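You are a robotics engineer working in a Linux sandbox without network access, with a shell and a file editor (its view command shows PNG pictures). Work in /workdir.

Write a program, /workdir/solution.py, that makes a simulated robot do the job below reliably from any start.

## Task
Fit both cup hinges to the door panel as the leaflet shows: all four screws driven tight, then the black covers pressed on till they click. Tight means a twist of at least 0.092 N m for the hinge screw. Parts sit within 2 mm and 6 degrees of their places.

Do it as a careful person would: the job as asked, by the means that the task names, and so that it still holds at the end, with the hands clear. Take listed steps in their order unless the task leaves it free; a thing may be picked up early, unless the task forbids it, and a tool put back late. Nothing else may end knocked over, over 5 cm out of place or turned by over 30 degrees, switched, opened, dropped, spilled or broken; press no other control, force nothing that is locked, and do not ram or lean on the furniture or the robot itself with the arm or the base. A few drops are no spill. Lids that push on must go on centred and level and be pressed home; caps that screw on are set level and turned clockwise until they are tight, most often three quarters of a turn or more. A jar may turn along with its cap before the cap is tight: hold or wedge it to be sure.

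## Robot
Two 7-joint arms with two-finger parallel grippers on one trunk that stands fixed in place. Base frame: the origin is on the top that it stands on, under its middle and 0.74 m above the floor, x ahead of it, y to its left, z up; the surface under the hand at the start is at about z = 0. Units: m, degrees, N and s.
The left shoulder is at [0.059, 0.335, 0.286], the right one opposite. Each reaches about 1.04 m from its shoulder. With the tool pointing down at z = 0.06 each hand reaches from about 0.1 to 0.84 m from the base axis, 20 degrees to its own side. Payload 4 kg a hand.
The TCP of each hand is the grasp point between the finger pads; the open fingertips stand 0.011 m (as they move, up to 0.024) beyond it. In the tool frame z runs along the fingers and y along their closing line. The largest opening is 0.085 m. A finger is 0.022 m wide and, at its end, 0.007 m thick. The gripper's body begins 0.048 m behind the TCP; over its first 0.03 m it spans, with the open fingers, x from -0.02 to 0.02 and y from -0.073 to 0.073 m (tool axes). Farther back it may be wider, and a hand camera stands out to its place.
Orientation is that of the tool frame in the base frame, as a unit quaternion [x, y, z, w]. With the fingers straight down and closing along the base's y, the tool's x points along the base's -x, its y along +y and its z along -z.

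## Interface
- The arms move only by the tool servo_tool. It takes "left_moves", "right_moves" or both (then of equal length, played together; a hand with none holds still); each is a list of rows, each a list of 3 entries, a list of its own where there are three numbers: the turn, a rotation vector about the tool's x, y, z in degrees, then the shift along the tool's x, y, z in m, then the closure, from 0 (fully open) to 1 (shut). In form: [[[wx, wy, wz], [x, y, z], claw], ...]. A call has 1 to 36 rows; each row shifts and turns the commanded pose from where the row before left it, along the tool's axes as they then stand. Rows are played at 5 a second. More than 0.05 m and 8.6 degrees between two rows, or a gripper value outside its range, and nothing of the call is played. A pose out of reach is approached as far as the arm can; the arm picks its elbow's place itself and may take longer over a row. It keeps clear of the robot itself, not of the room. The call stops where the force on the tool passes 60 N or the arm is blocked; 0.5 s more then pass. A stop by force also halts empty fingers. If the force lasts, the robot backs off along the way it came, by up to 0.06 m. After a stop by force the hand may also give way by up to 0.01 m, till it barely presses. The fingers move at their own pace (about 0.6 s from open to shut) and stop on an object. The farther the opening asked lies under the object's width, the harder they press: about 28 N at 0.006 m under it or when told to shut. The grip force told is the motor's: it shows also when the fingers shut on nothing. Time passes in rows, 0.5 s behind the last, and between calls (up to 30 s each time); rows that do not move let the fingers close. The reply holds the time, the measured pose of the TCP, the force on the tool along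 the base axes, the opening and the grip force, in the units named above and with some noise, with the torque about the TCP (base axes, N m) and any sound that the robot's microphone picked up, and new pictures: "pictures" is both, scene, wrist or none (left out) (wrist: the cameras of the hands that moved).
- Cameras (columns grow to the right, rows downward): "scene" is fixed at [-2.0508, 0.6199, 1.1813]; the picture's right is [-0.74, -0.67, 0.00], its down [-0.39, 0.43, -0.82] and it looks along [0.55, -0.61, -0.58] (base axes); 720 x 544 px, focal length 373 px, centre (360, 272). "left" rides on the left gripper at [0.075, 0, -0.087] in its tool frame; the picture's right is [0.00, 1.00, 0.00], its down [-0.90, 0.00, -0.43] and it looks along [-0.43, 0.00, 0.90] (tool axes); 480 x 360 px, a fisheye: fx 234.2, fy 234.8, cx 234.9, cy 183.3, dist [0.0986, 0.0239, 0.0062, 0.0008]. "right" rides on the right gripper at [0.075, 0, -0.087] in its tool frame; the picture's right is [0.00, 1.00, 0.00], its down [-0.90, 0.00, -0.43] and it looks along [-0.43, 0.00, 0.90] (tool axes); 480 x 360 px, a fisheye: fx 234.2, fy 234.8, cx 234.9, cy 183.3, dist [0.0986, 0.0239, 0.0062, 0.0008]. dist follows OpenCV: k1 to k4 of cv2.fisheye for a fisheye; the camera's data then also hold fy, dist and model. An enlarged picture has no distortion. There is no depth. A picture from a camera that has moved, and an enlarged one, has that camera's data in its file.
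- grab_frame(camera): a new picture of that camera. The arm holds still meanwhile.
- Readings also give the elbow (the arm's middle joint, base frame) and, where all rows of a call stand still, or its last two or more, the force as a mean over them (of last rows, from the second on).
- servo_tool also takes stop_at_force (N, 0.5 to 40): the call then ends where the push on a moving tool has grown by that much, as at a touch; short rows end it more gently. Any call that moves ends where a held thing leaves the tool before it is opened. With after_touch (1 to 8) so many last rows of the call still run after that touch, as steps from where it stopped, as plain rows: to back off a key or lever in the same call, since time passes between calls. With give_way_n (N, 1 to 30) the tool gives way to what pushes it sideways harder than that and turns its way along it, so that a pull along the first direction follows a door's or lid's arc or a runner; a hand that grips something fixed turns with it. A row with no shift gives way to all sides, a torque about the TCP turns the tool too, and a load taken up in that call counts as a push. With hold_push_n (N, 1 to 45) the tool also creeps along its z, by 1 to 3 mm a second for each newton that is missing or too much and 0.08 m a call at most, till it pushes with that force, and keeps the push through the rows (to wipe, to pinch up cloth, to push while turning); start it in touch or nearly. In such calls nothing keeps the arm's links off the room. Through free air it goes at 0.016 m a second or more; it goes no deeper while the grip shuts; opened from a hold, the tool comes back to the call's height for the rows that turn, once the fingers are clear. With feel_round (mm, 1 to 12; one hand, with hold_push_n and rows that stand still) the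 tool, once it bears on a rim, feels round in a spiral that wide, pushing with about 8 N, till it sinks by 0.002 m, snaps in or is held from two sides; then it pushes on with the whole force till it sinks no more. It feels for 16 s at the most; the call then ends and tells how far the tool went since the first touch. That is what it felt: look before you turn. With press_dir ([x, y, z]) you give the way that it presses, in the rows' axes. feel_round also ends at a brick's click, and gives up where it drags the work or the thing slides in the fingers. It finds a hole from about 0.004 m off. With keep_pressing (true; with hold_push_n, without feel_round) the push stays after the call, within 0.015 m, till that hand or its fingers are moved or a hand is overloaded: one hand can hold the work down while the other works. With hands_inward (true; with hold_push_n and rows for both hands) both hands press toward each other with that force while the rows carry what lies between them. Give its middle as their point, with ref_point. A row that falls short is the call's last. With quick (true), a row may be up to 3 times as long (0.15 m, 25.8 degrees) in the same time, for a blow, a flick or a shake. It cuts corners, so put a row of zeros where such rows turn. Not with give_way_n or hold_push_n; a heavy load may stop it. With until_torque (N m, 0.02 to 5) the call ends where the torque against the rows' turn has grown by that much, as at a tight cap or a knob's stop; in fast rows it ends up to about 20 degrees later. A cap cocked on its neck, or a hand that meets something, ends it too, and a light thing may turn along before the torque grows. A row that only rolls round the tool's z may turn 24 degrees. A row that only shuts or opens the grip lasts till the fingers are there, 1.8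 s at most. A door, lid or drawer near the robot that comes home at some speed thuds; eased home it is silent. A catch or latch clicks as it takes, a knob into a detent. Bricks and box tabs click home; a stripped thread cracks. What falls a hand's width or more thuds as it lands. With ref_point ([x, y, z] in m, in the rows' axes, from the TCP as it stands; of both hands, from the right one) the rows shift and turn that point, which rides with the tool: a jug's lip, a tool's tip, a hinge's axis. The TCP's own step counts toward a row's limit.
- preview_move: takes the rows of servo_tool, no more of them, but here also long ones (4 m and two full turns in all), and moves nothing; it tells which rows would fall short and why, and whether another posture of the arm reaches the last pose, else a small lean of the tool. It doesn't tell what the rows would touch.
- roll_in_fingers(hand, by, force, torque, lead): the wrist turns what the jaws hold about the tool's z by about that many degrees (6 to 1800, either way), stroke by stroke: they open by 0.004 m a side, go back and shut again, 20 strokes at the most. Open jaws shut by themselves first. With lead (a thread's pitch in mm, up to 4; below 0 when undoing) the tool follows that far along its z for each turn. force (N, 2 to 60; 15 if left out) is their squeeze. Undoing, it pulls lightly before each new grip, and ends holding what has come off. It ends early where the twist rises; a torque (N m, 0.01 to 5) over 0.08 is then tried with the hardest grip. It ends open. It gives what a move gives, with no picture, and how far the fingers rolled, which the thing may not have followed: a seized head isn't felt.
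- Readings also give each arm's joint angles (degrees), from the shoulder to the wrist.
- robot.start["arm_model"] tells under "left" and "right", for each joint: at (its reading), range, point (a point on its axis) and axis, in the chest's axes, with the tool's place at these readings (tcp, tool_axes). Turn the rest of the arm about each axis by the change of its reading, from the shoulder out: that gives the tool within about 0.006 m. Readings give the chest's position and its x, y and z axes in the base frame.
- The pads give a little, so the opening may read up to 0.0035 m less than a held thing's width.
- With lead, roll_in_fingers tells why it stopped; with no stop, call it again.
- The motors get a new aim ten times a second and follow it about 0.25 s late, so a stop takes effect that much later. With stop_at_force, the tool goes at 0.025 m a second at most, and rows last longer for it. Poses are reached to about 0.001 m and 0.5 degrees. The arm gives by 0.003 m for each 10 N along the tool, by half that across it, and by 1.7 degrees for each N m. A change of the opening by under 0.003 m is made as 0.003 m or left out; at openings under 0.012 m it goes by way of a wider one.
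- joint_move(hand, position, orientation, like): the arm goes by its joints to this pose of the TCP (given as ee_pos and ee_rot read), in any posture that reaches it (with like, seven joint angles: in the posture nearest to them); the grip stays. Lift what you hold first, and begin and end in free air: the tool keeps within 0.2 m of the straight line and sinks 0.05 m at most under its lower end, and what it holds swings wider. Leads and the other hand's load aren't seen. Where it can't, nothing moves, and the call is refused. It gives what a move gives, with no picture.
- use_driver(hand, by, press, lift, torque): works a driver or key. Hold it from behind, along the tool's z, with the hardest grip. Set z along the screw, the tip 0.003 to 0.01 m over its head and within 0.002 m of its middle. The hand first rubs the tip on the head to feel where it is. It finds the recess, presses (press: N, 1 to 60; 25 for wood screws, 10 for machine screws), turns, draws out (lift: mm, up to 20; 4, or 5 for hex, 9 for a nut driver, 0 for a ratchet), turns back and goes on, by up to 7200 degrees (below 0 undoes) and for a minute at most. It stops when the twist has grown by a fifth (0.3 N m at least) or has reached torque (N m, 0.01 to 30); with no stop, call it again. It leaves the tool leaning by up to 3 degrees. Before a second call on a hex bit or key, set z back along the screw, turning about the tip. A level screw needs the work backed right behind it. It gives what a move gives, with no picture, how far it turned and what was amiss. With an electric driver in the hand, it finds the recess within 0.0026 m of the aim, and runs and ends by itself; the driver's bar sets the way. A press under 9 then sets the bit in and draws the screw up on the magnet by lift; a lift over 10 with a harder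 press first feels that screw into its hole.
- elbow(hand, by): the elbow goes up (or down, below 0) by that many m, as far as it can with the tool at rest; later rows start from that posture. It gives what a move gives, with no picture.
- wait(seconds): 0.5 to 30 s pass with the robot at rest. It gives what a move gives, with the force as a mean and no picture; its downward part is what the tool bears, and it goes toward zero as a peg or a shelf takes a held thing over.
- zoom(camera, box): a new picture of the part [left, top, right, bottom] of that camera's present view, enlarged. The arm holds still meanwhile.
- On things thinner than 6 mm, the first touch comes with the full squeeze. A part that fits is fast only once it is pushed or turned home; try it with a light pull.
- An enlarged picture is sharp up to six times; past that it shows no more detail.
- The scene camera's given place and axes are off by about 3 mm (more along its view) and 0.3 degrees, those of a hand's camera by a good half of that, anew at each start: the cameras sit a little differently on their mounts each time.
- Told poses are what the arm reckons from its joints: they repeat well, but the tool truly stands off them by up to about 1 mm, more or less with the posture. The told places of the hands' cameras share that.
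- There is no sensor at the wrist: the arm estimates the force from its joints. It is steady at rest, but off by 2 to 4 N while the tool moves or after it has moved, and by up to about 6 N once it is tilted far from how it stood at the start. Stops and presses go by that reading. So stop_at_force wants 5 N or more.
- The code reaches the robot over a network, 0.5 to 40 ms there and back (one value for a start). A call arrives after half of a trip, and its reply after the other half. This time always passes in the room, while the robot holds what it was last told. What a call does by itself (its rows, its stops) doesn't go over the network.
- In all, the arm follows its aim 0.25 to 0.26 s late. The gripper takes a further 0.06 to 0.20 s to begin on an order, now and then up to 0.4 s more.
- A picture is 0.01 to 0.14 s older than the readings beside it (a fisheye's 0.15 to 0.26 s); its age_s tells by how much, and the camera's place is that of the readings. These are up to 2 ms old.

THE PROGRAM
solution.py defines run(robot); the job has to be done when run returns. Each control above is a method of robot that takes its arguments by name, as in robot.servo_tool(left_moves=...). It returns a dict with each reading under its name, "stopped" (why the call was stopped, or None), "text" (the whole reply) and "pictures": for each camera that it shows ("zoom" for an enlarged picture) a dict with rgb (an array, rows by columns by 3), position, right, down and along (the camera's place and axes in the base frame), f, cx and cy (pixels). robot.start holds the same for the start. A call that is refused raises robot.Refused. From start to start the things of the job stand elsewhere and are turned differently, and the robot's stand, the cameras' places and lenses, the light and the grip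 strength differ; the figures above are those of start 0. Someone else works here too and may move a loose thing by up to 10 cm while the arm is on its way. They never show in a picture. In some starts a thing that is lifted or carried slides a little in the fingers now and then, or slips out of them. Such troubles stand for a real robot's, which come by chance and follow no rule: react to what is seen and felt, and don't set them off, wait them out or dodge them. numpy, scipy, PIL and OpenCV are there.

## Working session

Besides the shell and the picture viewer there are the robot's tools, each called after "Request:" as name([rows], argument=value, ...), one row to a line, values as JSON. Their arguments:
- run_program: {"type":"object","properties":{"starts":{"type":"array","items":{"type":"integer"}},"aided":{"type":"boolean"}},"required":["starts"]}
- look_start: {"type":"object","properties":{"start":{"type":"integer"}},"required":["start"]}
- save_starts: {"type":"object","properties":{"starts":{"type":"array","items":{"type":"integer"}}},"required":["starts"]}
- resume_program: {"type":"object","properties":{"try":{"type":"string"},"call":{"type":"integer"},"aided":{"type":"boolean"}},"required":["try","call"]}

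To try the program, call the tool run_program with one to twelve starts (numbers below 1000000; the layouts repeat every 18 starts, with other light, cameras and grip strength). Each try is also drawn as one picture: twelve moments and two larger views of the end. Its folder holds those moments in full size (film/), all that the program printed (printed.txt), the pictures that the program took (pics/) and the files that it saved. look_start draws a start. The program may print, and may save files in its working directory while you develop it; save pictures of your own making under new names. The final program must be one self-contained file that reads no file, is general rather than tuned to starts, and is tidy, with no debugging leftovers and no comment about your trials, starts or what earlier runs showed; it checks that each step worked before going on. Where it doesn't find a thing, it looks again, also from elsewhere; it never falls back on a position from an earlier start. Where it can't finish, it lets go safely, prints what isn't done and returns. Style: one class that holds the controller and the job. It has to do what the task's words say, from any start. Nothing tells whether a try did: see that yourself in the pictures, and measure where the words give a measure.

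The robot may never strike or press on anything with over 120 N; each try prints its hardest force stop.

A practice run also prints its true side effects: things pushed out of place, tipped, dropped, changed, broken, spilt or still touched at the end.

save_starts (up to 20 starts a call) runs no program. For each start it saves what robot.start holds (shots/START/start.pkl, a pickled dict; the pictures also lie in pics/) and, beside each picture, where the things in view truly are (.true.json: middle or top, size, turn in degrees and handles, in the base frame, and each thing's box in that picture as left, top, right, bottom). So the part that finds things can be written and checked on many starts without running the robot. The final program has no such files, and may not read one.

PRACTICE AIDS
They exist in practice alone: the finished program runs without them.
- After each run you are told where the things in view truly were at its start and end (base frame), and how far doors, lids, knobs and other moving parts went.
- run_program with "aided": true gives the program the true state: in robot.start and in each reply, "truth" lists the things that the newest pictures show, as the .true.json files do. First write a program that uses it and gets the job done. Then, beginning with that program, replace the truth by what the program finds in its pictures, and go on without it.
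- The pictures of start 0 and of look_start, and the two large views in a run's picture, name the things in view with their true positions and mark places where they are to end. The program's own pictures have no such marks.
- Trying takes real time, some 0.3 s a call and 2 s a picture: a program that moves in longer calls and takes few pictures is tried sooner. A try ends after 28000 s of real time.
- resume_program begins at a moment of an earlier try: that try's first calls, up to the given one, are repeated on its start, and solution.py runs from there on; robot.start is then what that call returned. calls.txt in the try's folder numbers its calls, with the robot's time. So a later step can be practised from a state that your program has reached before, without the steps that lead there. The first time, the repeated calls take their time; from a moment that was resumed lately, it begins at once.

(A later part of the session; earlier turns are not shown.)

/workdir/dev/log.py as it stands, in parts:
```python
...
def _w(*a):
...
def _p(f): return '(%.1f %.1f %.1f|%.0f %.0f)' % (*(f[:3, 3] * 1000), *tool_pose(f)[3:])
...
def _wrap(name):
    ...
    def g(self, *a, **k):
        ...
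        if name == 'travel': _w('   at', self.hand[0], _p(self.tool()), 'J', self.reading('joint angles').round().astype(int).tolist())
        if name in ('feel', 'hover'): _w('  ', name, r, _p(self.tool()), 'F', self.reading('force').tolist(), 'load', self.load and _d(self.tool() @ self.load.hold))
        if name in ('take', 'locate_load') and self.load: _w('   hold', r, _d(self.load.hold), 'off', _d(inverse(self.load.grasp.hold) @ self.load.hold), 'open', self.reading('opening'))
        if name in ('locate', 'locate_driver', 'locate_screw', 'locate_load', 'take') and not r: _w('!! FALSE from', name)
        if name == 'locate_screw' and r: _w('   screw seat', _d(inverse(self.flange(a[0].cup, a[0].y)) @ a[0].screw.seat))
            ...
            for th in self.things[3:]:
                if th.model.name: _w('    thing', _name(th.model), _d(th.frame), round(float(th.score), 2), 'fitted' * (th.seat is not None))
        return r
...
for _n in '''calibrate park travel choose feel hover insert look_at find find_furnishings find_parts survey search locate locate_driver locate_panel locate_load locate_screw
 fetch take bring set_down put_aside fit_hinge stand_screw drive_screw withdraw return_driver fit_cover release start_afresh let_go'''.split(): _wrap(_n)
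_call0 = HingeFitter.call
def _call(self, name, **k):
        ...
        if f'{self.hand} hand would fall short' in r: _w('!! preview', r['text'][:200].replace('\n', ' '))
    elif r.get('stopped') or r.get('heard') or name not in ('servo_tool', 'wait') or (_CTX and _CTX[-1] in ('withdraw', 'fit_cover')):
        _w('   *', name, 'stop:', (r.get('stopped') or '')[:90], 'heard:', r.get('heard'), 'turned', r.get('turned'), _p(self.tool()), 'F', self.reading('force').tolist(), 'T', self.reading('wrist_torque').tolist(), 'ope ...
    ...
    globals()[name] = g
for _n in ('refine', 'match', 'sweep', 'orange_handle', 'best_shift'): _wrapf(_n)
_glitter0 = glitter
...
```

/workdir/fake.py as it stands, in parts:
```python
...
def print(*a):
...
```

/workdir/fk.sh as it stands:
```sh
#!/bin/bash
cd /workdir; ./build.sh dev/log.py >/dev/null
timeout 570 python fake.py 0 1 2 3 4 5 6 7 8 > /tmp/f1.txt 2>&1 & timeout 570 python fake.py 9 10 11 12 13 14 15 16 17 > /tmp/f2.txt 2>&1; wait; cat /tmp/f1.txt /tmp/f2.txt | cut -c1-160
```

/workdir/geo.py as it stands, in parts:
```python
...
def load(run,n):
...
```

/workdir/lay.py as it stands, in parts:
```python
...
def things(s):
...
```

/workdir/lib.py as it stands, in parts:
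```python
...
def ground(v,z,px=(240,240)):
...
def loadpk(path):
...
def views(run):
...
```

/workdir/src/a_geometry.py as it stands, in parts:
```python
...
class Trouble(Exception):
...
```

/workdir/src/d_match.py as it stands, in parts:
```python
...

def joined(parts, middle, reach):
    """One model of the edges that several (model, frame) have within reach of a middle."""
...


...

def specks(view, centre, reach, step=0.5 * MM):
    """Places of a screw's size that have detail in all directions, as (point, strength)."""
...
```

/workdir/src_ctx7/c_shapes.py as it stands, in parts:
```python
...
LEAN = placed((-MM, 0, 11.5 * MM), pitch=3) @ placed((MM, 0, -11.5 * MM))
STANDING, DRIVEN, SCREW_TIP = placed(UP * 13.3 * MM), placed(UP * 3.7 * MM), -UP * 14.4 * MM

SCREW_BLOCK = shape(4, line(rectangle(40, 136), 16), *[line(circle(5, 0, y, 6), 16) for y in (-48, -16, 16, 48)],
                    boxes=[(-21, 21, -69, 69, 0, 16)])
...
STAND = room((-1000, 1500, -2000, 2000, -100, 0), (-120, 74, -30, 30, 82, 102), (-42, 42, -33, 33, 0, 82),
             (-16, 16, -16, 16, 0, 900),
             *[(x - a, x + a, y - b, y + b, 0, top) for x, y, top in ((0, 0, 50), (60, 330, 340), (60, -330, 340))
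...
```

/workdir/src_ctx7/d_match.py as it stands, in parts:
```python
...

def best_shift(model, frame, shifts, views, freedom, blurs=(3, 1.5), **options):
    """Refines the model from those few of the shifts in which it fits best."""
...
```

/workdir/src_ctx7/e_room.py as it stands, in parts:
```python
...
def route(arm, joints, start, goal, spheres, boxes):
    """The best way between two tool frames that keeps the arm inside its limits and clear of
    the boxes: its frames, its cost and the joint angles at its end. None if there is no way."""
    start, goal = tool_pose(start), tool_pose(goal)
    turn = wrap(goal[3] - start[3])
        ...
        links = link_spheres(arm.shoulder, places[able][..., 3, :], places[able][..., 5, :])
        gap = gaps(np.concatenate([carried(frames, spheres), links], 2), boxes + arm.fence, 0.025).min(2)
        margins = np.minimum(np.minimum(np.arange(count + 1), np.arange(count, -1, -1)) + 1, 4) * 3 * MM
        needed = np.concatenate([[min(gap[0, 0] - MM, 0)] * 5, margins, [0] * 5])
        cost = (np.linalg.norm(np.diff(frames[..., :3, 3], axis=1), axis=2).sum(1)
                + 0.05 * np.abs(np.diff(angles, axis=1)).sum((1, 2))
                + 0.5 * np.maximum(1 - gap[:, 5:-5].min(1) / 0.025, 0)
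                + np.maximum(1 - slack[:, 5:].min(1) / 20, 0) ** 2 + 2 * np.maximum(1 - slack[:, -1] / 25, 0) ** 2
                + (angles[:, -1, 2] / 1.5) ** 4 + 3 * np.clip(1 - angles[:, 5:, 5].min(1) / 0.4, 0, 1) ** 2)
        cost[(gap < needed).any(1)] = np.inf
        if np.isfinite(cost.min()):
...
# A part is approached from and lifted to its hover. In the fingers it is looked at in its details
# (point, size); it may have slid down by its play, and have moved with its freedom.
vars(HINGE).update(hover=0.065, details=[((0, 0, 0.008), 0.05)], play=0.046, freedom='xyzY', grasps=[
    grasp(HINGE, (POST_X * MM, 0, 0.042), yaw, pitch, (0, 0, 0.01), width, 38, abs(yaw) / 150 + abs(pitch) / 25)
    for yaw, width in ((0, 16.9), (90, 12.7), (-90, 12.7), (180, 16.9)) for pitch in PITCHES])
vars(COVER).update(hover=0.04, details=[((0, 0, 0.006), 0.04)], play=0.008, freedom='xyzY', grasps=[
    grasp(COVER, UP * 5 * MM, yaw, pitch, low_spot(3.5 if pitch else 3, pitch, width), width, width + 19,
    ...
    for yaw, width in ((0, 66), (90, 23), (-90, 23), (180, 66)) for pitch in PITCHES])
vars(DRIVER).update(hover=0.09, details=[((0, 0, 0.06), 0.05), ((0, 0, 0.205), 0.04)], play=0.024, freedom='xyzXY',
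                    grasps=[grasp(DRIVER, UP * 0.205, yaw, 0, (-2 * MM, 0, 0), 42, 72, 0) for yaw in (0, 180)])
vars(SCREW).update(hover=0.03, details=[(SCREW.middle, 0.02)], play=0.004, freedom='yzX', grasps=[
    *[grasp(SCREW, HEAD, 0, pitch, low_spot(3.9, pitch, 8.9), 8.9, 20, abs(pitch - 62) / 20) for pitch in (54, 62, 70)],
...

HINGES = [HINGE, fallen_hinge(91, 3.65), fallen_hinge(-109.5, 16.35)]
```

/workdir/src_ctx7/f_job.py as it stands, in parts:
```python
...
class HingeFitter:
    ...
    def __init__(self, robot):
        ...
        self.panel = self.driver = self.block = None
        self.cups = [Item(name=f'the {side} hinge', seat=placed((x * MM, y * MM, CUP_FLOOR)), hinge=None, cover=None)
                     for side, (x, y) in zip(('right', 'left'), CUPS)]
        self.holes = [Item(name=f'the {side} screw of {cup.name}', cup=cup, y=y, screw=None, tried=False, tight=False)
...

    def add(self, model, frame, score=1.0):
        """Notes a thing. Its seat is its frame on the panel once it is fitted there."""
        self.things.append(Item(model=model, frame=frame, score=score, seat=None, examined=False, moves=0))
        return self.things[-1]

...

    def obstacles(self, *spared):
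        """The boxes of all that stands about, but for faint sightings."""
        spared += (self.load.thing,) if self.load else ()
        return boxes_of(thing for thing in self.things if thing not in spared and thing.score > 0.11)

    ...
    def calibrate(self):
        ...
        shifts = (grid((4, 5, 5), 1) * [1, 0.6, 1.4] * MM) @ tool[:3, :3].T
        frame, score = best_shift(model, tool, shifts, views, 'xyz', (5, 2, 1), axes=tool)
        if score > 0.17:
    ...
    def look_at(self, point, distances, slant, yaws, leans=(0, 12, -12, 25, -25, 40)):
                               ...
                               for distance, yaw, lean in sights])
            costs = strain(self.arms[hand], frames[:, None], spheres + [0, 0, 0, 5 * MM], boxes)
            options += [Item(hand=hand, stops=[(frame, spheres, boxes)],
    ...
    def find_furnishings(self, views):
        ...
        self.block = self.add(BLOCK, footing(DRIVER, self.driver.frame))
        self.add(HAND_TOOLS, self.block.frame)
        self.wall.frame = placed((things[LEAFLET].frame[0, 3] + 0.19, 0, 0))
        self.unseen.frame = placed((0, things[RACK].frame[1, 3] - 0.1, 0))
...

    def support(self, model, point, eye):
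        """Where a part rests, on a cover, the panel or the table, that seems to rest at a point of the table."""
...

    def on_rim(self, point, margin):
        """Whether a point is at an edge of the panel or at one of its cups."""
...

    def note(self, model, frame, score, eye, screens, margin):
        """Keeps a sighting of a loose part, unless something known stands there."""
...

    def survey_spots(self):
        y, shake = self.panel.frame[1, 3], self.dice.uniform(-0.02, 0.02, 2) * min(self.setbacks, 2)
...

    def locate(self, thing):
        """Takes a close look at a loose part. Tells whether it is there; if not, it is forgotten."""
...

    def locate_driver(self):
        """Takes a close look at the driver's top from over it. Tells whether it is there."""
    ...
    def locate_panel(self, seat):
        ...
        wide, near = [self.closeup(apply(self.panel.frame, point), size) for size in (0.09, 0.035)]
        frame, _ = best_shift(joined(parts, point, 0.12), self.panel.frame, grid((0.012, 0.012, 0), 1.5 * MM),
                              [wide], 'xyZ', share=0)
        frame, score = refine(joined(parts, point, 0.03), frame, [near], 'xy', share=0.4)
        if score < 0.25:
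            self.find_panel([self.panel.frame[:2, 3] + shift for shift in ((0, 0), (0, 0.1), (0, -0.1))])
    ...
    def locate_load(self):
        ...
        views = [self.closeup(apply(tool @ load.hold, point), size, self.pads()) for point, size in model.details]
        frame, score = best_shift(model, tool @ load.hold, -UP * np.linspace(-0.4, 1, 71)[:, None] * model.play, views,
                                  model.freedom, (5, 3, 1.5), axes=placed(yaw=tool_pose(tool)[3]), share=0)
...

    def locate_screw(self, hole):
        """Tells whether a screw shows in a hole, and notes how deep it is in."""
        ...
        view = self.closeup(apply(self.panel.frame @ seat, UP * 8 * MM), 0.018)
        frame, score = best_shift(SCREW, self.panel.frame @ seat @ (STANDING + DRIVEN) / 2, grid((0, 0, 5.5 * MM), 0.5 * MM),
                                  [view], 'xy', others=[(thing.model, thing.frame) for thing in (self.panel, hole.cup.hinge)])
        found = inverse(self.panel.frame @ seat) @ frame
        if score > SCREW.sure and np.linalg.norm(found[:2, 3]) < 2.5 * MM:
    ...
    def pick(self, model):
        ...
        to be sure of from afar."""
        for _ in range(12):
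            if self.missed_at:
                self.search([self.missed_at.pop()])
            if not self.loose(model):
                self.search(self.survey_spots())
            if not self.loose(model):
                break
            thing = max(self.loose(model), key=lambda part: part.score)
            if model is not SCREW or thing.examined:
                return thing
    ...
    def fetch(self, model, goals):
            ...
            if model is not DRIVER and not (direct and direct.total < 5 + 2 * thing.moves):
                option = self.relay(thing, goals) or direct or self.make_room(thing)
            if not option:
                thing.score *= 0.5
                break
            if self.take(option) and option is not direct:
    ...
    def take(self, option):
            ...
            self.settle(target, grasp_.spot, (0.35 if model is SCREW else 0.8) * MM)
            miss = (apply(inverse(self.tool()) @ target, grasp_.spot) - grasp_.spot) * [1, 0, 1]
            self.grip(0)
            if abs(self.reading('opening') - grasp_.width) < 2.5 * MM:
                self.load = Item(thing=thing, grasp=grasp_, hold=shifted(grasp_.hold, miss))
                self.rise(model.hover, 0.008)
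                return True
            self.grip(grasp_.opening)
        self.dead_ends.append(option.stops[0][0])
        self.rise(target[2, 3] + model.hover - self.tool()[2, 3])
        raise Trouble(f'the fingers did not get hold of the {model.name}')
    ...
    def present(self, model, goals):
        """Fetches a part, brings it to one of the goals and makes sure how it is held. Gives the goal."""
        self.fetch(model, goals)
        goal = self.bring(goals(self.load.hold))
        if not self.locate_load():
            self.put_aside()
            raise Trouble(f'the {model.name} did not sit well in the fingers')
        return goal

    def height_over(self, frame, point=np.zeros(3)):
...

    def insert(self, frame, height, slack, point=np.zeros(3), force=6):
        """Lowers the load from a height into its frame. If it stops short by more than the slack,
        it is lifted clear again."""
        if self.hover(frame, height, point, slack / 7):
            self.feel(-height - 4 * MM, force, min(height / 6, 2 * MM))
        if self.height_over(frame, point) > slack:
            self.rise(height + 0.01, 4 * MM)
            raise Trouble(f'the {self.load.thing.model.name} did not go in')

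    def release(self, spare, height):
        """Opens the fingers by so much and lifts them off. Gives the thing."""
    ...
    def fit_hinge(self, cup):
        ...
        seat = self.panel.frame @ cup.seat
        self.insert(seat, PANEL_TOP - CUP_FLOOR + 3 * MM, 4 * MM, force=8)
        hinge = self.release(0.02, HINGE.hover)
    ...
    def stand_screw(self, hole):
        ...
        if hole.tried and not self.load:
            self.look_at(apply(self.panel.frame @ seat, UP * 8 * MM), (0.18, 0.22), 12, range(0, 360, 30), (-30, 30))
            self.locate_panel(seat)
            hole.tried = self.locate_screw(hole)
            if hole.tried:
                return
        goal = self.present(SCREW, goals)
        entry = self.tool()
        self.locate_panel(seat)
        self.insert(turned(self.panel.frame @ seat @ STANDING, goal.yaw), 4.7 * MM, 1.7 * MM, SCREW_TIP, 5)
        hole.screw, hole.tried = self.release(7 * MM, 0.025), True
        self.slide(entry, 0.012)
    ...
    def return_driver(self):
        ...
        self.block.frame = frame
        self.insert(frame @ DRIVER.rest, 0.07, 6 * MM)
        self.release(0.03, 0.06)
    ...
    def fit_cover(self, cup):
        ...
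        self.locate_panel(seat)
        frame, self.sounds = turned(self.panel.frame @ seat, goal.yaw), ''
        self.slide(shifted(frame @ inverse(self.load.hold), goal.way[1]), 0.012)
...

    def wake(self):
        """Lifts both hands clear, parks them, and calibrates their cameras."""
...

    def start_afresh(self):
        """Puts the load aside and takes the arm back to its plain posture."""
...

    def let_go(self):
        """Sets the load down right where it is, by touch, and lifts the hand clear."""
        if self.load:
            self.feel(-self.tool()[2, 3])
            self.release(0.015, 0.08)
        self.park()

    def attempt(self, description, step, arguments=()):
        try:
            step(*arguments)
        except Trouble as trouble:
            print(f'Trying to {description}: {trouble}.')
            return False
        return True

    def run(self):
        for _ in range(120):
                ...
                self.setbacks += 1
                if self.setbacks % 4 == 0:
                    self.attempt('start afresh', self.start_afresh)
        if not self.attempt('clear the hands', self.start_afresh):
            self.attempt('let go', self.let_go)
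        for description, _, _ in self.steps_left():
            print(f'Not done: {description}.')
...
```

```bash
cd /workdir && python - <<'E'
def edit(p,*pairs):
    s=open(p).read()
    for a,b in pairs:
        assert s.count(a)==1,(p,s.count(a),a)
        s=s.replace(a,b)
    open(p,'w').write(s)
def between(p,a,b,new):
    s=open(p).read(); i=s.index(a); j=s.index(b,i+1); open(p,'w').write(s[:i]+new+s[j:])

edit('src/c_shapes.py',
('''STANDING, DRIVEN, SCREW_TIP = placed(UP * 13.3 * MM), placed(UP * 3.7 * MM), -UP * 14.4 * MM
''','''STANDING, DRIVEN, SCREW_TIP = placed(UP * 13.3 * MM), placed(UP * 3.7 * MM), -UP * 14.4 * MM
LEANING_SCREWS = [lying(SCREW, pitch, SCREW_TIP / MM, sunk=sunk * MM) for pitch, sunk in ((32, 2), (46, 0.5), (60, 0))]
'''),
("(-16, 16, -16, 16, 0, 900),","(-16, 16, -16, 16, 0, 250), (-28, 28, -28, 28, 250, 900),"))

edit('src/d_match.py',
('''def specks(''','''def leaning_screw(model, mouth, view):
    """The frame and agreement of a screw that leans with its tip in the mouth of a hole.
    Seen end on, it can't be told from the hole itself."""
    frame, _ = match(model, placed(mouth - UP * model.sunk) @ model.rest, view, 4 * MM)
    frame, score = refine(SCREW, frame, [view], 'xyXY', share=1)
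    side_on = unit(view.frame[:3, 3] - frame[:3, 3]) @ frame[:3, 2] < 0.88
    return frame, score * side_on * (glitter(view, frame) > 0.1)


def specks('''))

edit('src/e_room.py',
('''        gap = gaps(np.concatenate([carried(frames, spheres), links], 2), boxes + arm.fence, 0.025).min(2)
''','''        body = np.concatenate([carried(frames, spheres), links], 2)
        gap = gaps(body, boxes + arm.fence, 0.025)
'''),
('''        needed = np.concatenate([[min(gap[0, 0] - MM, 0)] * 5, margins, [0] * 5])
''','''        needed = np.concatenate([[min(gap[0, 0].min() - MM, 0)] * 5, margins, [0] * 5])[:, None]
        needed = np.where(body[0, 0, :, 3] > 0.03, np.minimum(needed, gap[0, 0] - MM), needed)
'''),
("gap[:, 5:-5].min(1) / 0.025","gap[:, 5:-5].min((1, 2)) / 0.025"),
("cost[(gap < needed).any(1)] = np.inf","cost[(gap < needed).any((1, 2))] = np.inf"),
('''    the boxes: its frames, its cost and the joint angles at its end. None if there is no way."""''',
 '''    the boxes: its frames, its cost and the joint angles at its end. None if there is no way.
    Wrist and links that are near a box at the start need only come no nearer."""'''),
("# (point, size); it may have slid down by its play, and have moved with its freedom.","# (point, size); it may have slid down by its play, swung between the pads, and moved with its freedom."),
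("play=0.046, freedom","play=0.046, swing=28, freedom"),
("play=0.008, freedom","play=0.008, swing=0, freedom"),
("play=0.024, freedom='xyzXY',\n                    grasps=[","play=0.024, swing=0,\n                    freedom='xyzXY', grasps=[\n    "),
("play=0.004, freedom","play=0.004, swing=0, freedom"),
('''HINGES = [HINGE, fallen_hinge(91, 3.65), fallen_hinge(-109.5, 16.35)]
''','''HINGES = [HINGE, fallen_hinge(91, 3.65), fallen_hinge(-109.5, 16.35)]

# A cover goes on within about a millimetre of its place; these offsets are tried in turn.
COVER_AIMS = np.array([(x - 0.4, y, 0) for y in (0, 1.2, -1.2) for x in (0, -1.2, 1.2)]) * MM
'''))

J='src/f_job.py'
edit(J,
("seat=placed((x * MM, y * MM, CUP_FLOOR)), hinge=None, cover=None)\n                     for side,","seat=placed((x * MM, y * MM, CUP_FLOOR)), hinge=None, cover=None,\n                          presses=0) for side,"),
('''    def add(self, model, frame, score=1.0):
        """Notes a thing. Its seat is its frame on the panel once it is fitted there."""
        self.things.append(Item(model=model, frame=frame, score=score, seat=None, examined=False, moves=0))
''','''    def add(self, model, frame, score=1.0, certain=True):
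        """Notes a thing. Its seat is its frame on the panel once it is fitted there."""
        self.things.append(Item(model=model, frame=frame, score=score, certain=certain, seat=None,
                                examined=False, moves=0, misses=0))
'''),
("thing not in spared and thing.score > 0.11)","thing not in spared and thing.certain)"),
('''    def obstacles(self''','''    def mouth(self, hole):
        return (self.panel.frame @ self.flange(hole.cup, hole.y))[:3, 3]

    def obstacles(self'''),
("best_shift(model, tool, shifts, views, 'xyz', (5, 2, 1), axes=tool)","best_guess(model, shifted(tool, shifts), views, 'xyz', (5, 2, 1), axes=tool)"),
("spheres + [0, 0, 0, 5 * MM], boxes)","spheres + [0, 0, 0, 0.015], boxes)"),
('''        self.add(HAND_TOOLS, self.block.frame)
''','''        both = joined([(BLOCK, np.eye(4)), (DRIVER, DRIVER.rest)], UP * 0.1, 1)
        self.move_block(best_guess(both, shifted(self.block.frame, grid((0.02, 0.02, 0), 2 * MM)), views, 'xy', (2, 1), share=0)[0])
        self.add(HAND_TOOLS, self.block.frame)
'''))
between(J,"    def support(self","    def on_rim",'''    def supports(self, model, point, eye, doubt=0.0):
        """Where a part may rest, on a cover, the panel or the table, that is seen at a point."""
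        def foot(height):
            return eye + (point - eye) * (eye[2] - height - model.level) / (eye[2] - point[2]) - UP * model.level

        feet = []
        for thing in self.loose(COVER) * (model is SCREW) + [self.panel]:
            corner = thing.model.boxes[0][1]
            spot = foot(thing.frame[2, 3] + corner[2])
            outside = (np.abs(apply(inverse(thing.frame), spot)) - corner)[:2].max()
            feet += [spot] * bool(outside <= doubt)
            if outside <= -doubt:
                return feet
        return feet + [foot(0)]

''')
between(J,"    def note(self","    def survey_spots",'''    def in_bore(self, point):
        """Whether a point is over one of the panel's cups or holes."""
        bores = [((self.panel.frame @ cup.seat)[:3, 3], 0.02) for cup in self.cups]
        bores += [(self.mouth(hole), 4.5 * MM) for hole in self.holes]
        return any(np.linalg.norm((point - centre)[:2]) < radius for centre, radius in bores)

    def twins(self, model, frame):
        """The known loose parts of a kind that are where the frame puts one."""
        return [thing for thing in self.loose(model) if same_place(model, frame, thing.model, thing.frame)]

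    def note(self, model, frame, score, doubtful, eye, screens, margin):
        """Keeps a sighting of a loose part, unless something known stands there."""
        point = footing(model, frame)[:3, 3] + UP * model.level
        if screened(point, eye, boxes_of(screens), margin) or not -0.07 < point[0] < self.wall.frame[0, 3]:
            return
        score *= 0.6 ** (doubtful + sum(kind is model and same_place(model, frame, kind, place) for kind, place in self.mirages))
        certain, twins = score > 0.14 and not (doubtful and model is SCREW), self.twins(model, frame)
        if not twins:
            self.add(model, frame, score, certain)
        elif score > twins[0].score:
            vars(twins[0]).update(model=model, frame=frame, score=score, certain=certain)

    def find_parts(self, tiles, hinges):
        """Notes the hinges, of the given models, and the covers and screws that the tiles show."""
        screens = [thing for thing in self.things if thing is not self.panel
                   and not any(thing in self.loose(model) for model in (HINGE, COVER, SCREW))]
        for models in (hinges, [COVER]):
            wanted = 2 - sum(thing.model is models[0] for thing in self.fitted())
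            for model, (view, centre) in product(models * (wanted > 0), tiles):
                eye = view.frame[:3, 3]
                for guess in sightings(model, centre, 0, view, 0.1, MM, 5):
                    point = footing(model, guess)[:3, 3]
                    guess = shifted(guess, self.supports(model, point + UP * model.level, eye)[0] - point)
                    frame, score = refine(model, guess, [view], blurs=(2, 1), share=1)
                    if score > 0.24:
                        self.note(model, frame, score, self.on_rim(footing(model, frame)[:3, 3], 0.01), eye, screens, -2 * MM)
            for thing in sorted(self.loose(models[0]), key=lambda thing: -thing.score)[wanted:]:
                self.things.remove(thing)
            screens += self.loose(HINGE)
        for view, centre in tiles:
            eye = view.frame[:3, 3]
            for point, strength in specks(view, centre + UP * SCREW.level, 0.12):
                foot = self.supports(SCREW, point, eye)[0]
                doubtful = self.on_rim(foot, 0.01) or screened(point, eye, boxes_of(self.loose(COVER)), 4 * MM)
                if not self.in_bore(foot):
                    self.note(SCREW, placed(foot) @ SCREW.rest, strength, doubtful, eye, screens, 2 * MM)

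''')
between(J,"    def locate(self, thing)","    def locate_driver",'''    def match_screw(self, middle, view):
        """The frame and agreement of a loose screw, which lies on something or leans in a free hole."""
        fits = [match(SCREW, placed(foot) @ SCREW.rest, view, 0.017)
                for foot in self.supports(SCREW, middle, view.frame[:3, 3], 0.01)]
        fits += [leaning_screw(model, self.mouth(hole), view) for hole in self.holes for model in LEANING_SCREWS
                 if hole.cup.hinge and not hole.screw and np.linalg.norm(self.mouth(hole) - middle) < 0.02]
        return best_fit((frame, score * (glitter(view, frame) > 0.04)) for frame, score in fits)

    def locate(self, thing):
        """Takes a close look at a loose part. Tells whether it is there; if not, it is forgotten."""
        model, middle = thing.model, apply(thing.frame, thing.model.middle)
        view = self.closeup(middle, model.size)
        frame, score = self.match_screw(middle, view) if model is SCREW else match_askew(model, thing.frame, view)
        if score > model.sure:
            self.things = [other for other in self.things if other is thing or other not in self.twins(model, frame)]
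            vars(thing).update(frame=frame, score=1.0, certain=True, examined=True)
            return True
        self.mirages.append((model, thing.frame))
        if thing.certain:
            self.miss(thing, middle)
        else:
            self.things.remove(thing)
        return False

''')
edit('src/d_match.py',
('''def joined(''','''def match_askew(model, frame, view):
    """Like match, but the thing may turn out to lie tilted or higher, on something else."""
    flat, score = match(model, frame, view, 0.017)
    sight = view.frame[:3, 3] - apply(flat, model.middle)
    askew = best_fit(refine(model, shifted(flat, sight * rise / sight[2]), [view], 'xyzXYZ', blurs=(5, 3, 1.5))
                     for rise in (-0.012, 0, 0.012))
    return askew if askew[1] > 1.2 * score else (flat, score)


def same_place(model, frame, other, place):
    """Whether two sightings are too near each other to be of two things."""
    return np.linalg.norm((apply(place, other.middle) - apply(frame, model.middle))[:2]) < 0.4 * model.size


def joined('''))
between(J,"        frame, _ = best_shift(joined","        if score < 0.25:",'''        around, shifts = joined(parts, point, 0.12), grid((0.012, 0.012, 0), 1.5 * MM) - UP * self.panel.frame[2, 3]
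        frame, _ = best_guess(around, shifted(self.panel.frame, shifts), [wide], 'xyZ', share=0)
        raised, _ = refine(around, frame, [wide], 'xyzZ', blurs=(2, 1, 1), share=0)
        frame = raised if abs(raised[2, 3]) < 2 * MM else frame
        frame, score = refine(joined(parts, point, 0.036), frame, [near], 'xyZ', share=0.4)
''')
between(J,"        frame, score = best_shift(model, tool @ load.hold","    def locate_screw",'''        axes, spot = placed(yaw=tool_pose(tool)[3]), load.grasp.spot
        slides = grid((model.swing * 0.22 * MM, 0, 0), 1.5 * MM)[:, None] - np.outer(np.linspace(-0.4, 1, 71) * model.play, UP)
        guesses = [shifted(tool @ placed(spot, pitch=swing) @ shifted(load.taken, -spot), apply(axes, slides.reshape(-1, 3)))
                   for swing in range(-model.swing, model.swing + 1, 7)]
        frame, score = best_guess(model, np.vstack(guesses), views, model.freedom, (5, 3, 1.5), axes=axes, share=0)
        if score < model.sure:
            return False
        load.hold = inverse(tool) @ frame
        return alike(inverse(load.hold) @ placed(spot), inverse(load.taken) @ placed(spot), 0.6 * model.play + MM, max(model.swing, 8))

''')
edit(J,
('''        frame, score = best_shift(SCREW, self.panel.frame @ seat @ (STANDING + DRIVEN) / 2, grid((0, 0, 5.5 * MM), 0.5 * MM),
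                                  [view], 'xy', others=[(thing.model, thing.frame) for thing in (self.panel, hole.cup.hinge)])
''','''        guesses = shifted(self.panel.frame @ seat @ (STANDING + DRIVEN) / 2, grid((0, 0, 5.5 * MM), 0.5 * MM))
        frame, score = best_guess(SCREW, guesses, [view], 'xy',
                                  others=[(thing.model, thing.frame) for thing in (self.panel, hole.cup.hinge)])
'''),
('''        for _ in range(12):
            if self.missed_at:
                self.search([self.missed_at.pop()])
            if not self.loose(model):
                self.search(self.survey_spots())
            if not self.loose(model):
                break
            thing = max(self.loose(model), key=lambda part: part.score)
''','''        def promise(part):
            return part.score * 0.4 ** part.misses

        for looks in range(12):
            if self.missed_at:
                self.search([self.missed_at.pop()])
            if max(map(promise, self.loose(model)), default=0) < (0.14 if looks % 4 == 3 else 0.03):
                self.search(self.survey_spots())
            if not self.loose(model):
                break
            thing = max(self.loose(model), key=promise)
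'''),
('''                option = self.relay(thing, goals) or direct or self.make_room(thing)
''','''                option = self.relay(thing, goals) or direct
            if model is not DRIVER and (not option or thing.misses % 3 == 2):
                option = self.make_room(thing) or option
'''),
('''            miss = (apply(inverse(self.tool()) @ target, grasp_.spot) - grasp_.spot) * [1, 0, 1]
''','''            hold = shifted(grasp_.hold, (apply(inverse(self.tool()) @ target, grasp_.spot) - grasp_.spot) * [1, 0, 1])
'''),
('''                self.load = Item(thing=thing, grasp=grasp_, hold=shifted(grasp_.hold, miss))
''','''                self.load, thing.misses = Item(thing=thing, grasp=grasp_, taken=hold, hold=hold, misses=0), 0
'''),
('''        self.dead_ends.append(option.stops[0][0])
        self.rise(target''','''        thing.misses += 1
        self.dead_ends.append(option.stops[0][0])
        self.rise(target'''),
('''        self.fetch(model, goals)
        goal = self.bring(goals(self.load.hold))
''','''        if self.load and not (self.load.thing.model.name == model.name and self.load.grasp.final):
            self.put_aside()
        self.fetch(model, goals)
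        goal, planned = self.bring(goals(self.load.hold)), self.load.hold
'''),
('''            raise Trouble(f'the {model.name} did not sit well in the fingers')
        return goal
''','''            raise Trouble(f'the {model.name} did not sit well in the fingers')
        return goal if difference(planned, self.load.hold)[1] < 6 else self.bring(goals(self.load.hold))
'''),
('''        if self.height_over(frame, point) > slack:
''','''        if self.height_over(frame, point) > slack:
            self.load.misses += 1
'''),
('''    def release(self''','''    def press(self):
        """Pushes down until something snaps or the push is firm, and then takes the push off."""
        for _ in range(16):
            if 'snap' not in self.sounds and self.reading('force')[2] < 34:
                self.rise(-1.5 * MM)
        self.rise(max(self.reading('force')[2] - 3, 0) * 0.33 * MM)

    def release(self'''),
('''            self.look_at(apply(self.panel.frame @ seat, UP * 8 * MM), (0.18, 0.22), 12, range(0, 360, 30), (-30, 30))
            self.locate_panel(seat)
            hole.tried = self.locate_screw(hole)
            if hole.tried:
                return
        goal = self.present(SCREW, goals)
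        entry = self.tool()
''','''            self.look_at(self.mouth(hole) + UP * 8 * MM, (0.18, 0.22), 12, range(0, 360, 30), (-30, 30))
            self.locate_panel(seat)
            if self.locate_screw(hole):
                return
            hole.tried = self.locate(self.add(SCREW, placed(self.mouth(hole)) @ SCREW.rest, certain=False))
        goal = self.present(SCREW, goals)
        entry, hole.tried = self.tool(), True
'''),
("hole.screw, hole.tried = self.release(7 * MM, 0.025), True","hole.screw = self.release(7 * MM, 0.025)"))
between(J,"        frame, self.sounds = turned(self.panel.frame @ seat, goal.yaw), ''","    def wake",'''        frame = turned(self.panel.frame @ seat @ placed(COVER_AIMS[cup.presses % len(COVER_AIMS)]), goal.yaw)
        self.slide(shifted(frame @ inverse(self.load.hold), goal.way[1]), 0.012)
        self.insert(frame, 4 * MM, 3.5 * MM, tolerance=0.3 * MM)
        cup.presses, self.sounds = cup.presses + 1, ''
        self.press()
        cover = self.release(0.019, 0.025)
        cover.frame = shifted(frame, UP * 1.5 * MM)
        if 'snap' not in self.sounds:
            self.press_from_above()
        self.rise(0.05, 6 * MM)
        if 'snap' not in self.sounds:
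            raise Trouble('the cover did not click')
        cup.cover = cover
        self.fix(cover, seat)

    def press_from_above(self):
        """Presses on a cover with the fingertips; between the pads it slides under a hard push."""
        self.grip(0.046)
        self.feel(-0.02, 6, 2 * MM)
        self.press()
        self.rise(0.02, 4 * MM)

''')
edit(J,
('''    def insert(self, frame, height, slack, point=np.zeros(3), force=6):''','''    def insert(self, frame, height, slack, tolerance, point=np.zeros(3), force=6):'''),
("self.hover(frame, height, point, slack / 7):","self.hover(frame, height, point, tolerance):"),
("PANEL_TOP - CUP_FLOOR + 3 * MM, 4 * MM, force=8)","PANEL_TOP - CUP_FLOOR + 3 * MM, 4 * MM, 0.55 * MM, force=8)"),
("4.7 * MM, 1.7 * MM, SCREW_TIP, 5)","4.7 * MM, 1.7 * MM, 0.25 * MM, SCREW_TIP, 5)"),
("DRIVER.rest, 0.07, 6 * MM)","DRIVER.rest, 0.07, 6 * MM, 0.8 * MM)"),
("3.5 * MM, tolerance=0.3 * MM)","3.5 * MM, 0.3 * MM)"))
between(J,"    def start_afresh","    def attempt",'''    def let_go(self):
        """Sets the load down right where it is, by touch, and lifts the hand clear."""
        self.feel(-self.tool()[2, 3])
        self.miss(self.release(0.015, 0.08), self.tool()[:3, 3])

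    def start_afresh(self, finally_=False):
        """Frees the hand and takes the arm back to its plain posture. The driver, which can't stand
        by itself, is only let go of outside its block at the very end."""
        if self.load:
            self.attempt('put the load aside', self.put_aside)
        if self.load and (finally_ or self.load.thing is not self.driver):
            self.let_go()
        if not self.load:
            self.park()

''')
edit(J,
("                if self.setbacks % 4 == 0:\n","                if self.setbacks % 4 == 0 or self.load and self.load.misses >= 2:\n"),
('''        if not self.attempt('clear the hands', self.start_afresh):
            self.attempt('let go', self.let_go)
''','''        self.attempt('clear the hands', self.start_afresh, (True,))
'''))
edit('dev/log.py',("'best_shift'","'best_guess', 'match_askew', 'leaning_screw'"),
("('feel', 'hover'): _w('  ', name, r, _p(self.tool()), 'F'","('feel', 'hover'): _w('  ', name, r, _p(self.tool()), 'F'"),
("'open', self.reading('opening'))\n        if name in ('locate'","'open', self.reading('opening'), 'grip', self.state.get(self.hand + '_finger_force'))\n        if name in ('locate'"),
("('withdraw', 'fit_cover')","('withdraw', 'press')"),
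("release start_afresh let_go'''","release start_afresh let_go press press_from_above'''"),
("round(float(th.score), 2), 'fitted'","round(float(th.score), 2), '?' * (not th.certain), 'fitted'"))
E
sed -i 's/best_shift/best_guess/' fake.py; ./build.sh dev/log.py; cat fake.py | head -70
```

```text
1795 solution.py
# kinematic stand-in for the robot with perfect sight: exercises the planner only
import sys,pickle,time,glob,types
exec(compile(open('/workdir/solution.py').read().split('# ======== development')[0],'solution.py','exec'))
np.set_printoptions(precision=3,suppress=True,linewidth=170)
class Fake:
    class Refused(Exception): pass
    def __init__(s,start):
        s.start=start; s.state={k:v for k,v in start.items() if k not in('pictures',)}; s.arms={h:arm_model(start,h) for h in HANDS}
        s.q={h:np.radians(start[h+'_joint angles']) for h in HANDS}; s.width=0; s.t=0
    def reply(s,stopped=None):
        for h in HANDS:
            f=forward(s.arms[h],s.q[h][None])[0][0]; s.state[h+'_ee_pos']=f[:3,3].tolist(); s.state[h+'_ee_rot']=Rotation.from_matrix(f[:3,:3]).as_quat().tolist(); s.state[h+'_joint angles']=np.degrees(s.q[h]).tolist()
        return dict(s.state,stopped=stopped,time=s.t,heard='click snap')
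    def servo_tool(s,left_moves=None,right_moves=None,**k):
        h='left' if left_moves else 'right'; rows=left_moves or right_moves; a=s.arms[h]
        f=forward(a,s.q[h][None])[0][0]; F=[]
        for w,t,c in rows:
            assert np.linalg.norm(w)<=8.6 and np.linalg.norm(t)<=.05,(w,t)
            d=placed(t); d[:3,:3]=Rotation.from_rotvec(w,degrees=True).as_matrix(); f=f@d; F.append(f)
        q,_,m=follow(a,s.q[h][None],np.array(F+[f])[None]); s.q[h]=q[0,-1]; s.t+=len(rows)/5+.5
        sl=np.degrees(np.minimum(q-a.limits[:,0],a.limits[:,1]-q)).min()
        if sl<1: print('   LIMIT',h,np.degrees(s.q[h]).round())
        s.state[h+'_opening']=max(.085*(1-c),s.width if c==1 else 0); return s.reply()
    def preview_move(s,**k): return {}
    def wait(s,**k): return s.reply()
    def solve(s,h,f,q):
        s.q[h]=follow(s.arms[h],np.radians(q)[None],np.array([f]*8)[None])[0][0,-1]; return s.reply()
    def joint_move(s,hand,position,orientation,like):
        print('   joint_move',hand,np.degrees(s.q[hand]).round(),np.round(s.state[hand+'_ee_pos'],2)); f=placed(position); f[:3,:3]=Rotation.from_quat(orientation).as_matrix(); return s.solve(hand,f,np.array(like,float))
    def elbow(s,hand,by):
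        a=s.arms[hand]; q=s.q[hand]; f=forward(a,q[None])[0][0]
        for _ in range(150):
            _,J,pl=forward(a,q[None]); n=np.linalg.svd(J[0])[2][-1]*.03
            c=max((q+n,q-n),key=lambda x:forward(a,x[None])[2][0,3,2])
            c=follow(a,c[None],f[None,None])[0][0,-1]
            if forward(a,c[None])[2][0,3,2]<=pl[0,3,2] or np.minimum(c-a.limits[:,0],a.limits[:,1]-c).min()<.05: break
            q=c
        if V: print('   elbow',np.degrees(s.q[hand]).round(),np.degrees(q).round())
        s.q[hand]=q; return s.reply()
def world(n):
    import lay
    T=lay.things(n)
    if n<9: T+=[t for v in pickle.load(open(f'runs/016_start{36+n}/views.pkl','rb')) for t in v['truth']]
    if glob.glob(f'truth/{n}.pkl'): T=pickle.load(open(f'truth/{n}.pkl','rb'))
    return list({(t['name'],tuple(np.round(t['centre'][:2],2))):t for t in T}.values())
class Blind(HingeFitter):
    def calibrate(s): pass
    def overview(s): print('   look',s.hand[0],tool_pose(s.tool()).round(2)) if V else 0
    def tiles(s,p): return []
    def T(s,name): return [t for t in s.truth if t['name'].startswith(name)]
    def find_panel(s,spots):
        s.look_over(spots[0]); t=s.T('lamin')[0]; s.panel=s.panel or s.add(PANEL,placed((*t['centre'][:2],0),t['yaw']+90)); return []
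    def find_furnishings(s,views):
        w=np.array([*s.T('plywood')[0]['centre'][:2],0]); L=s.T('door hinges'); L=np.array([*L[0]['centre'][:2],0]) if L else w+(.15,.435,0)
        s.add(LEAFLET,placed(L-(.0965,0,0),0,36.2)); s.add(RACK,placed(w-(.087,0,0))); s.add(SCREW_BLOCK,placed(w+(-.277,.435,0)))
        s.block=s.add(BLOCK,placed(w+(-.042,.653,0))); s.driver=s.add(DRIVER,s.block.frame@DRIVER.rest); s.add(HAND_TOOLS,s.block.frame)
        s.wall.frame=placed((L[0]+.0935,0,0)); s.unseen.frame=placed((0,w[1]-.1,0))
    def find_parts(s,tiles,hinges):
        if s.loose(COVER): return
        for t in s.T('cup hinge')[:2]: s.add(HINGE,placed((*t['centre'][:2],0),t['yaw']+90))
        for t in s.T('hinge cover')[:2]: s.add(COVER,placed((*t['centre'][:2],0),t['yaw']+90))
        for t in s.T('hinge screw')[:4]: s.add(SCREW,placed((*t['centre'][:2],0.01*(t['centre'][2]>.01)),t['yaw']+180)@SCREW.rest)
        while len(s.loose(SCREW))<4: s.add(SCREW,placed((.2,s.panel.frame[1,3]-.2-.03*len(s.loose(SCREW)),0))@SCREW.rest)
    def locate(s,thing): thing.examined=True; return True
    def locate_driver(s): return True
    def locate_load(s): return True
    def locate_panel(s,seat): pass
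    def locate_screw(s,hole): return hole.screw is not None
    def closeup(s,*a): pass
    def take(s,o):
```

```bash
cd /workdir && python - <<'E'
p='src/f_job.py'; s=open(p).read()
a='''            self.things = [other for other in self.things if other is thing or other not in self.twins(model, frame)]
'''
b='''            for twin in set(self.twins(model, frame)) - {thing}:
                self.things.remove(twin)
'''
assert a in s; open(p,'w').write(s.replace(a,b))
E
cat >> lib.py <<'E'
def job_at(r,drop=()):
    """A HingeFitter without a robot that knows what the run knew at a view."""
    g=globals(); g.setdefault('HINGE1',HINGES[1]); g.setdefault('HINGE2',HINGES[2])
    j=HingeFitter.__new__(HingeFitter); j.things=[]; j.mirages=[]; j.missed_at=[]; j.load=None; j.setbacks=0
    j.cups=[Item(seat=placed((x*MM,y*MM,CUP_FLOOR)),hinge=None) for x,y in CUPS]; j.holes=[Item(cup=c,y=y,screw=None) for c in j.cups for y in HOLES_Y]
    for m,f,s in r['things']:
        if m in drop and s is None: continue
        t=j.add(g[m],f); t.seat=s
        if m=='PANEL': j.panel=t
        if m=='WALL': j.wall=t
        if m=='HINGE' and s is not None: j.cups[int(s[1,3]>0)].hinge=t
    return j
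E
cat > t34.py <<'E'
from lib import *
for run in RUNS(sys.argv[1]):
    R=views(run); S=[r for r in R.values() if r['ctx']==['survey'] and r['pic'].get('dist') is None]
    j=job_at(R[S[-1]['n']+2],('SCREW','COVER','HINGE')); tiles=[(V_(r),ground(V_(r),0)) for r in S]
    j.find_parts(tiles,[HINGE])
    T={tuple(t['centre']) for r in S for t in r['truth'] if 'hinge screw' in t['name']}
    out=[]
    for t in sorted(j.loose(SCREW),key=lambda t:-t.score):
        m=apply(t.frame,SCREW.middle); d=min(np.linalg.norm(m-c) for c in T)
        out.append(('%.2f'%t.score)[1:]+('' if t.certain else '?')+('T%d'%(d*1000) if d<.014 else ''))
    print(run[-2:],len(T),len(j.loose(HINGE)),len(j.loose(COVER)),len(out),' '.join(out[:9]))
E
python t34.py 027 > /tmp/o1.txt 2>&1 &
cat > t35.py <<'E'
from lib import *
for run in ('027_start64','027_start67','027_start61'):
    R=views(run); F=loadpk(rundir(run)+'/fits.pk'); k=0
    for n,r in R.items():
        f=[x for x in F if x['n']==n and x['model']=='SCREW' and x['ctx'][-1]=='locate']
        if not f: continue
        k+=1
        if k>14: break
        j=job_at(r); v=V_(r); t=time.time(); fr,s=j.match_screw(apply(f[0]['guess'],SCREW.middle),v)
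        m=apply(fr,SCREW.middle); T=[np.array(t['centre']) for t in r['truth'] if 'hinge screw' in t['name']]
        print(run[-2:],n,'old z %.0f %.2f'%(f[0]['frame'][2,3]*1000,f[0]['score']),'new z %.0f %.2f'%(fr[2,3]*1000,s),'err',T and (min((c-m for c in T),key=np.linalg.norm)*1000).round(),len(j.supports(SCREW,apply(f[0]['guess'],SCREW.middle),v.frame[:3,3],.01)))
E
python t35.py; wait; cat /tmp/o1.txt
```

```text
64 51 old z 4 0.22 new z 4 0.22 err [ 1. -0. -0.] 1
64 52 old z 4 0.27 new z 4 0.27 err [ 0. -0. -0.] 1
64 53 old z 22 0.23 new z 22 0.19 err [-0. -0. -0.] 1
64 54 old z 22 0.22 new z 22 0.22 err [-0.  1. -0.] 1
64 61 old z 4 0.23 new z 4 0.23 err [-1. -1. -0.] 1
64 62 old z 4 0.18 new z 4 0.18 err [-1. -1. -0.] 1
64 63 old z 22 0.26 new z 22 0.26 err [-0.  0. -0.] 1
64 64 old z 22 0.24 new z 22 0.24 err [ 0. -0. -0.] 1
64 65 old z 22 0.25 new z 22 0.25 err [ 1.  0. -0.] 1
64 66 old z 22 0.25 new z 22 0.25 err [ 1. -1. -0.] 1
64 73 old z 4 0.22 new z 4 0.20 err [ 1.  0. -0.] 1
64 74 old z 4 0.27 new z 4 0.25 err [ 1. -0. -0.] 1
64 75 old z 22 0.20 new z 22 0.20 err [-0.  0. -0.] 1
64 76 old z 22 0.32 new z 22 0.31 err [ 0. -0. -0.] 1
67 49 old z 4 0.21 new z 4 0.21 err [ 0. -1. -0.] 1
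67 50 old z 4 0.25 new z 4 0.25 err [ 0. -0. -0.] 1
67 57 old z 4 0.19 new z 4 0.18 err [ 1.  0. -0.] 1
67 58 old z 4 0.23 new z 4 0.23 err [ 0.  0. -0.] 1
67 59 old z 22 0.21 new z 22 0.21 err [-0.  0. -0.] 1
67 60 old z 22 0.20 new z 22 0.20 err [-0. -0. -0.] 1
67 66 old z 22 0.17 new z 22 0.17 err [ 3. -1. -0.] 1
67 67 old z 22 0.20 new z 22 0.17 err [-1. -0. -0.] 1
67 77 old z 4 0.21 new z 4 0.21 err [-1.  0. -0.] 1
67 78 old z 4 0.18 new z 4 0.18 err [-1.  0. -0.] 1
67 79 old z 22 0.18 new z 22 0.18 err [ 1.  1. -0.] 1
67 80 old z 22 0.24 new z 22 0.24 err [-0.  1. -0.] 1
67 87 old z 4 0.16 new z 4 0.00 err [-54. -47.  11.] 1
67 93 old z 4 0.13 new z 4 0.00 err [-367. -303.   11.] 1
61 44 old z 4 0.28 new z 4 0.28 err [ 2. -1. -0.] 1
61 45 old z 4 0.26 new z 4 0.26 err [ 0. -0. -0.] 1
61 46 old z 22 0.18 new z 22 0.18 err [-1. -1. -0.] 1
61 47 old z 22 0.17 new z 22 0.17 err [-1. -1. -0.] 1
61 54 old z 4 0.18 new z 4 0.18 err [-0. -1. -0.] 1
61 55 old z 4 0.20 new z 4 0.20 err [-0. -1. -0.] 1
61 56 old z 22 0.16 new z 22 0.16 err [-0.  0. -0.] 1
61 57 old z 22 0.15 new z 22 0.15 err [-0. -0. -0.] 1
61 64 old z 4 0.22 new z 4 0.22 err [ 2. -0. -0.] 1
61 65 old z 4 0.26 new z 4 0.26 err [ 2. -1. -0.] 1
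61 66 old z 22 0.24 new z 22 0.24 err [ 1. -1. -0.] 1
61 67 old z 22 0.28 new z 22 0.27 err [ 1. -0. -0.] 1
61 74 old z 4 0.01 new z 4 0.00 err [31. 97. 22.] 1
61 75 old z 4 0.03 new z 4 0.00 err [-128.   95.   -0.] 1
59 4 2 2 17 .31T5 .29T6 .28T6 .25T7 .20T8 .13?T7 .09? .08? .07?
61 4 2 2 12 .32T6 .28T7 .25T8 .21T3 .16T8 .07? .06? .05? .05?
62 4 2 2 13 .32T5 .32T5 .29T4 .20T5 .14T7 .09? .09? .08? .07?
63 4 2 2 6 .25T3 .24T4 .23T5 .19T5 .16T7 .04?
64 4 2 2 10 .26T7 .25T6 .24T5 .24T6 .10?T6 .06? .06? .06? .05?
65 4 2 2 11 .19T3 .17T4 .16T3 .16T9 .15T7 .15T8 .07? .06? .05?
66 4 2 2 33 .42T8 .40T5 .37T6 .34T5 .08? .08? .08? .08? .08?
67 4 2 2 14 .33T4 .29T4 .19T5 .18?T5 .17T5 .08? .07? .07? .06?
68 4 2 2 12 .36T7 .30T5 .28T5 .27T4 .18T5 .08? .07? .06? .05?
69 4 2 2 10 .27T6 .24T5 .23T5 .21T4 .16T6 .06? .06? .06? .05?
70 4 2 2 8 .29T5 .25T4 .23T4 .18T5 .14T7 .05? .05? .04?
71 4 2 2 16 .27T2 .27T4 .27T3 .24T3 .07? .07? .07? .07? .07?
```

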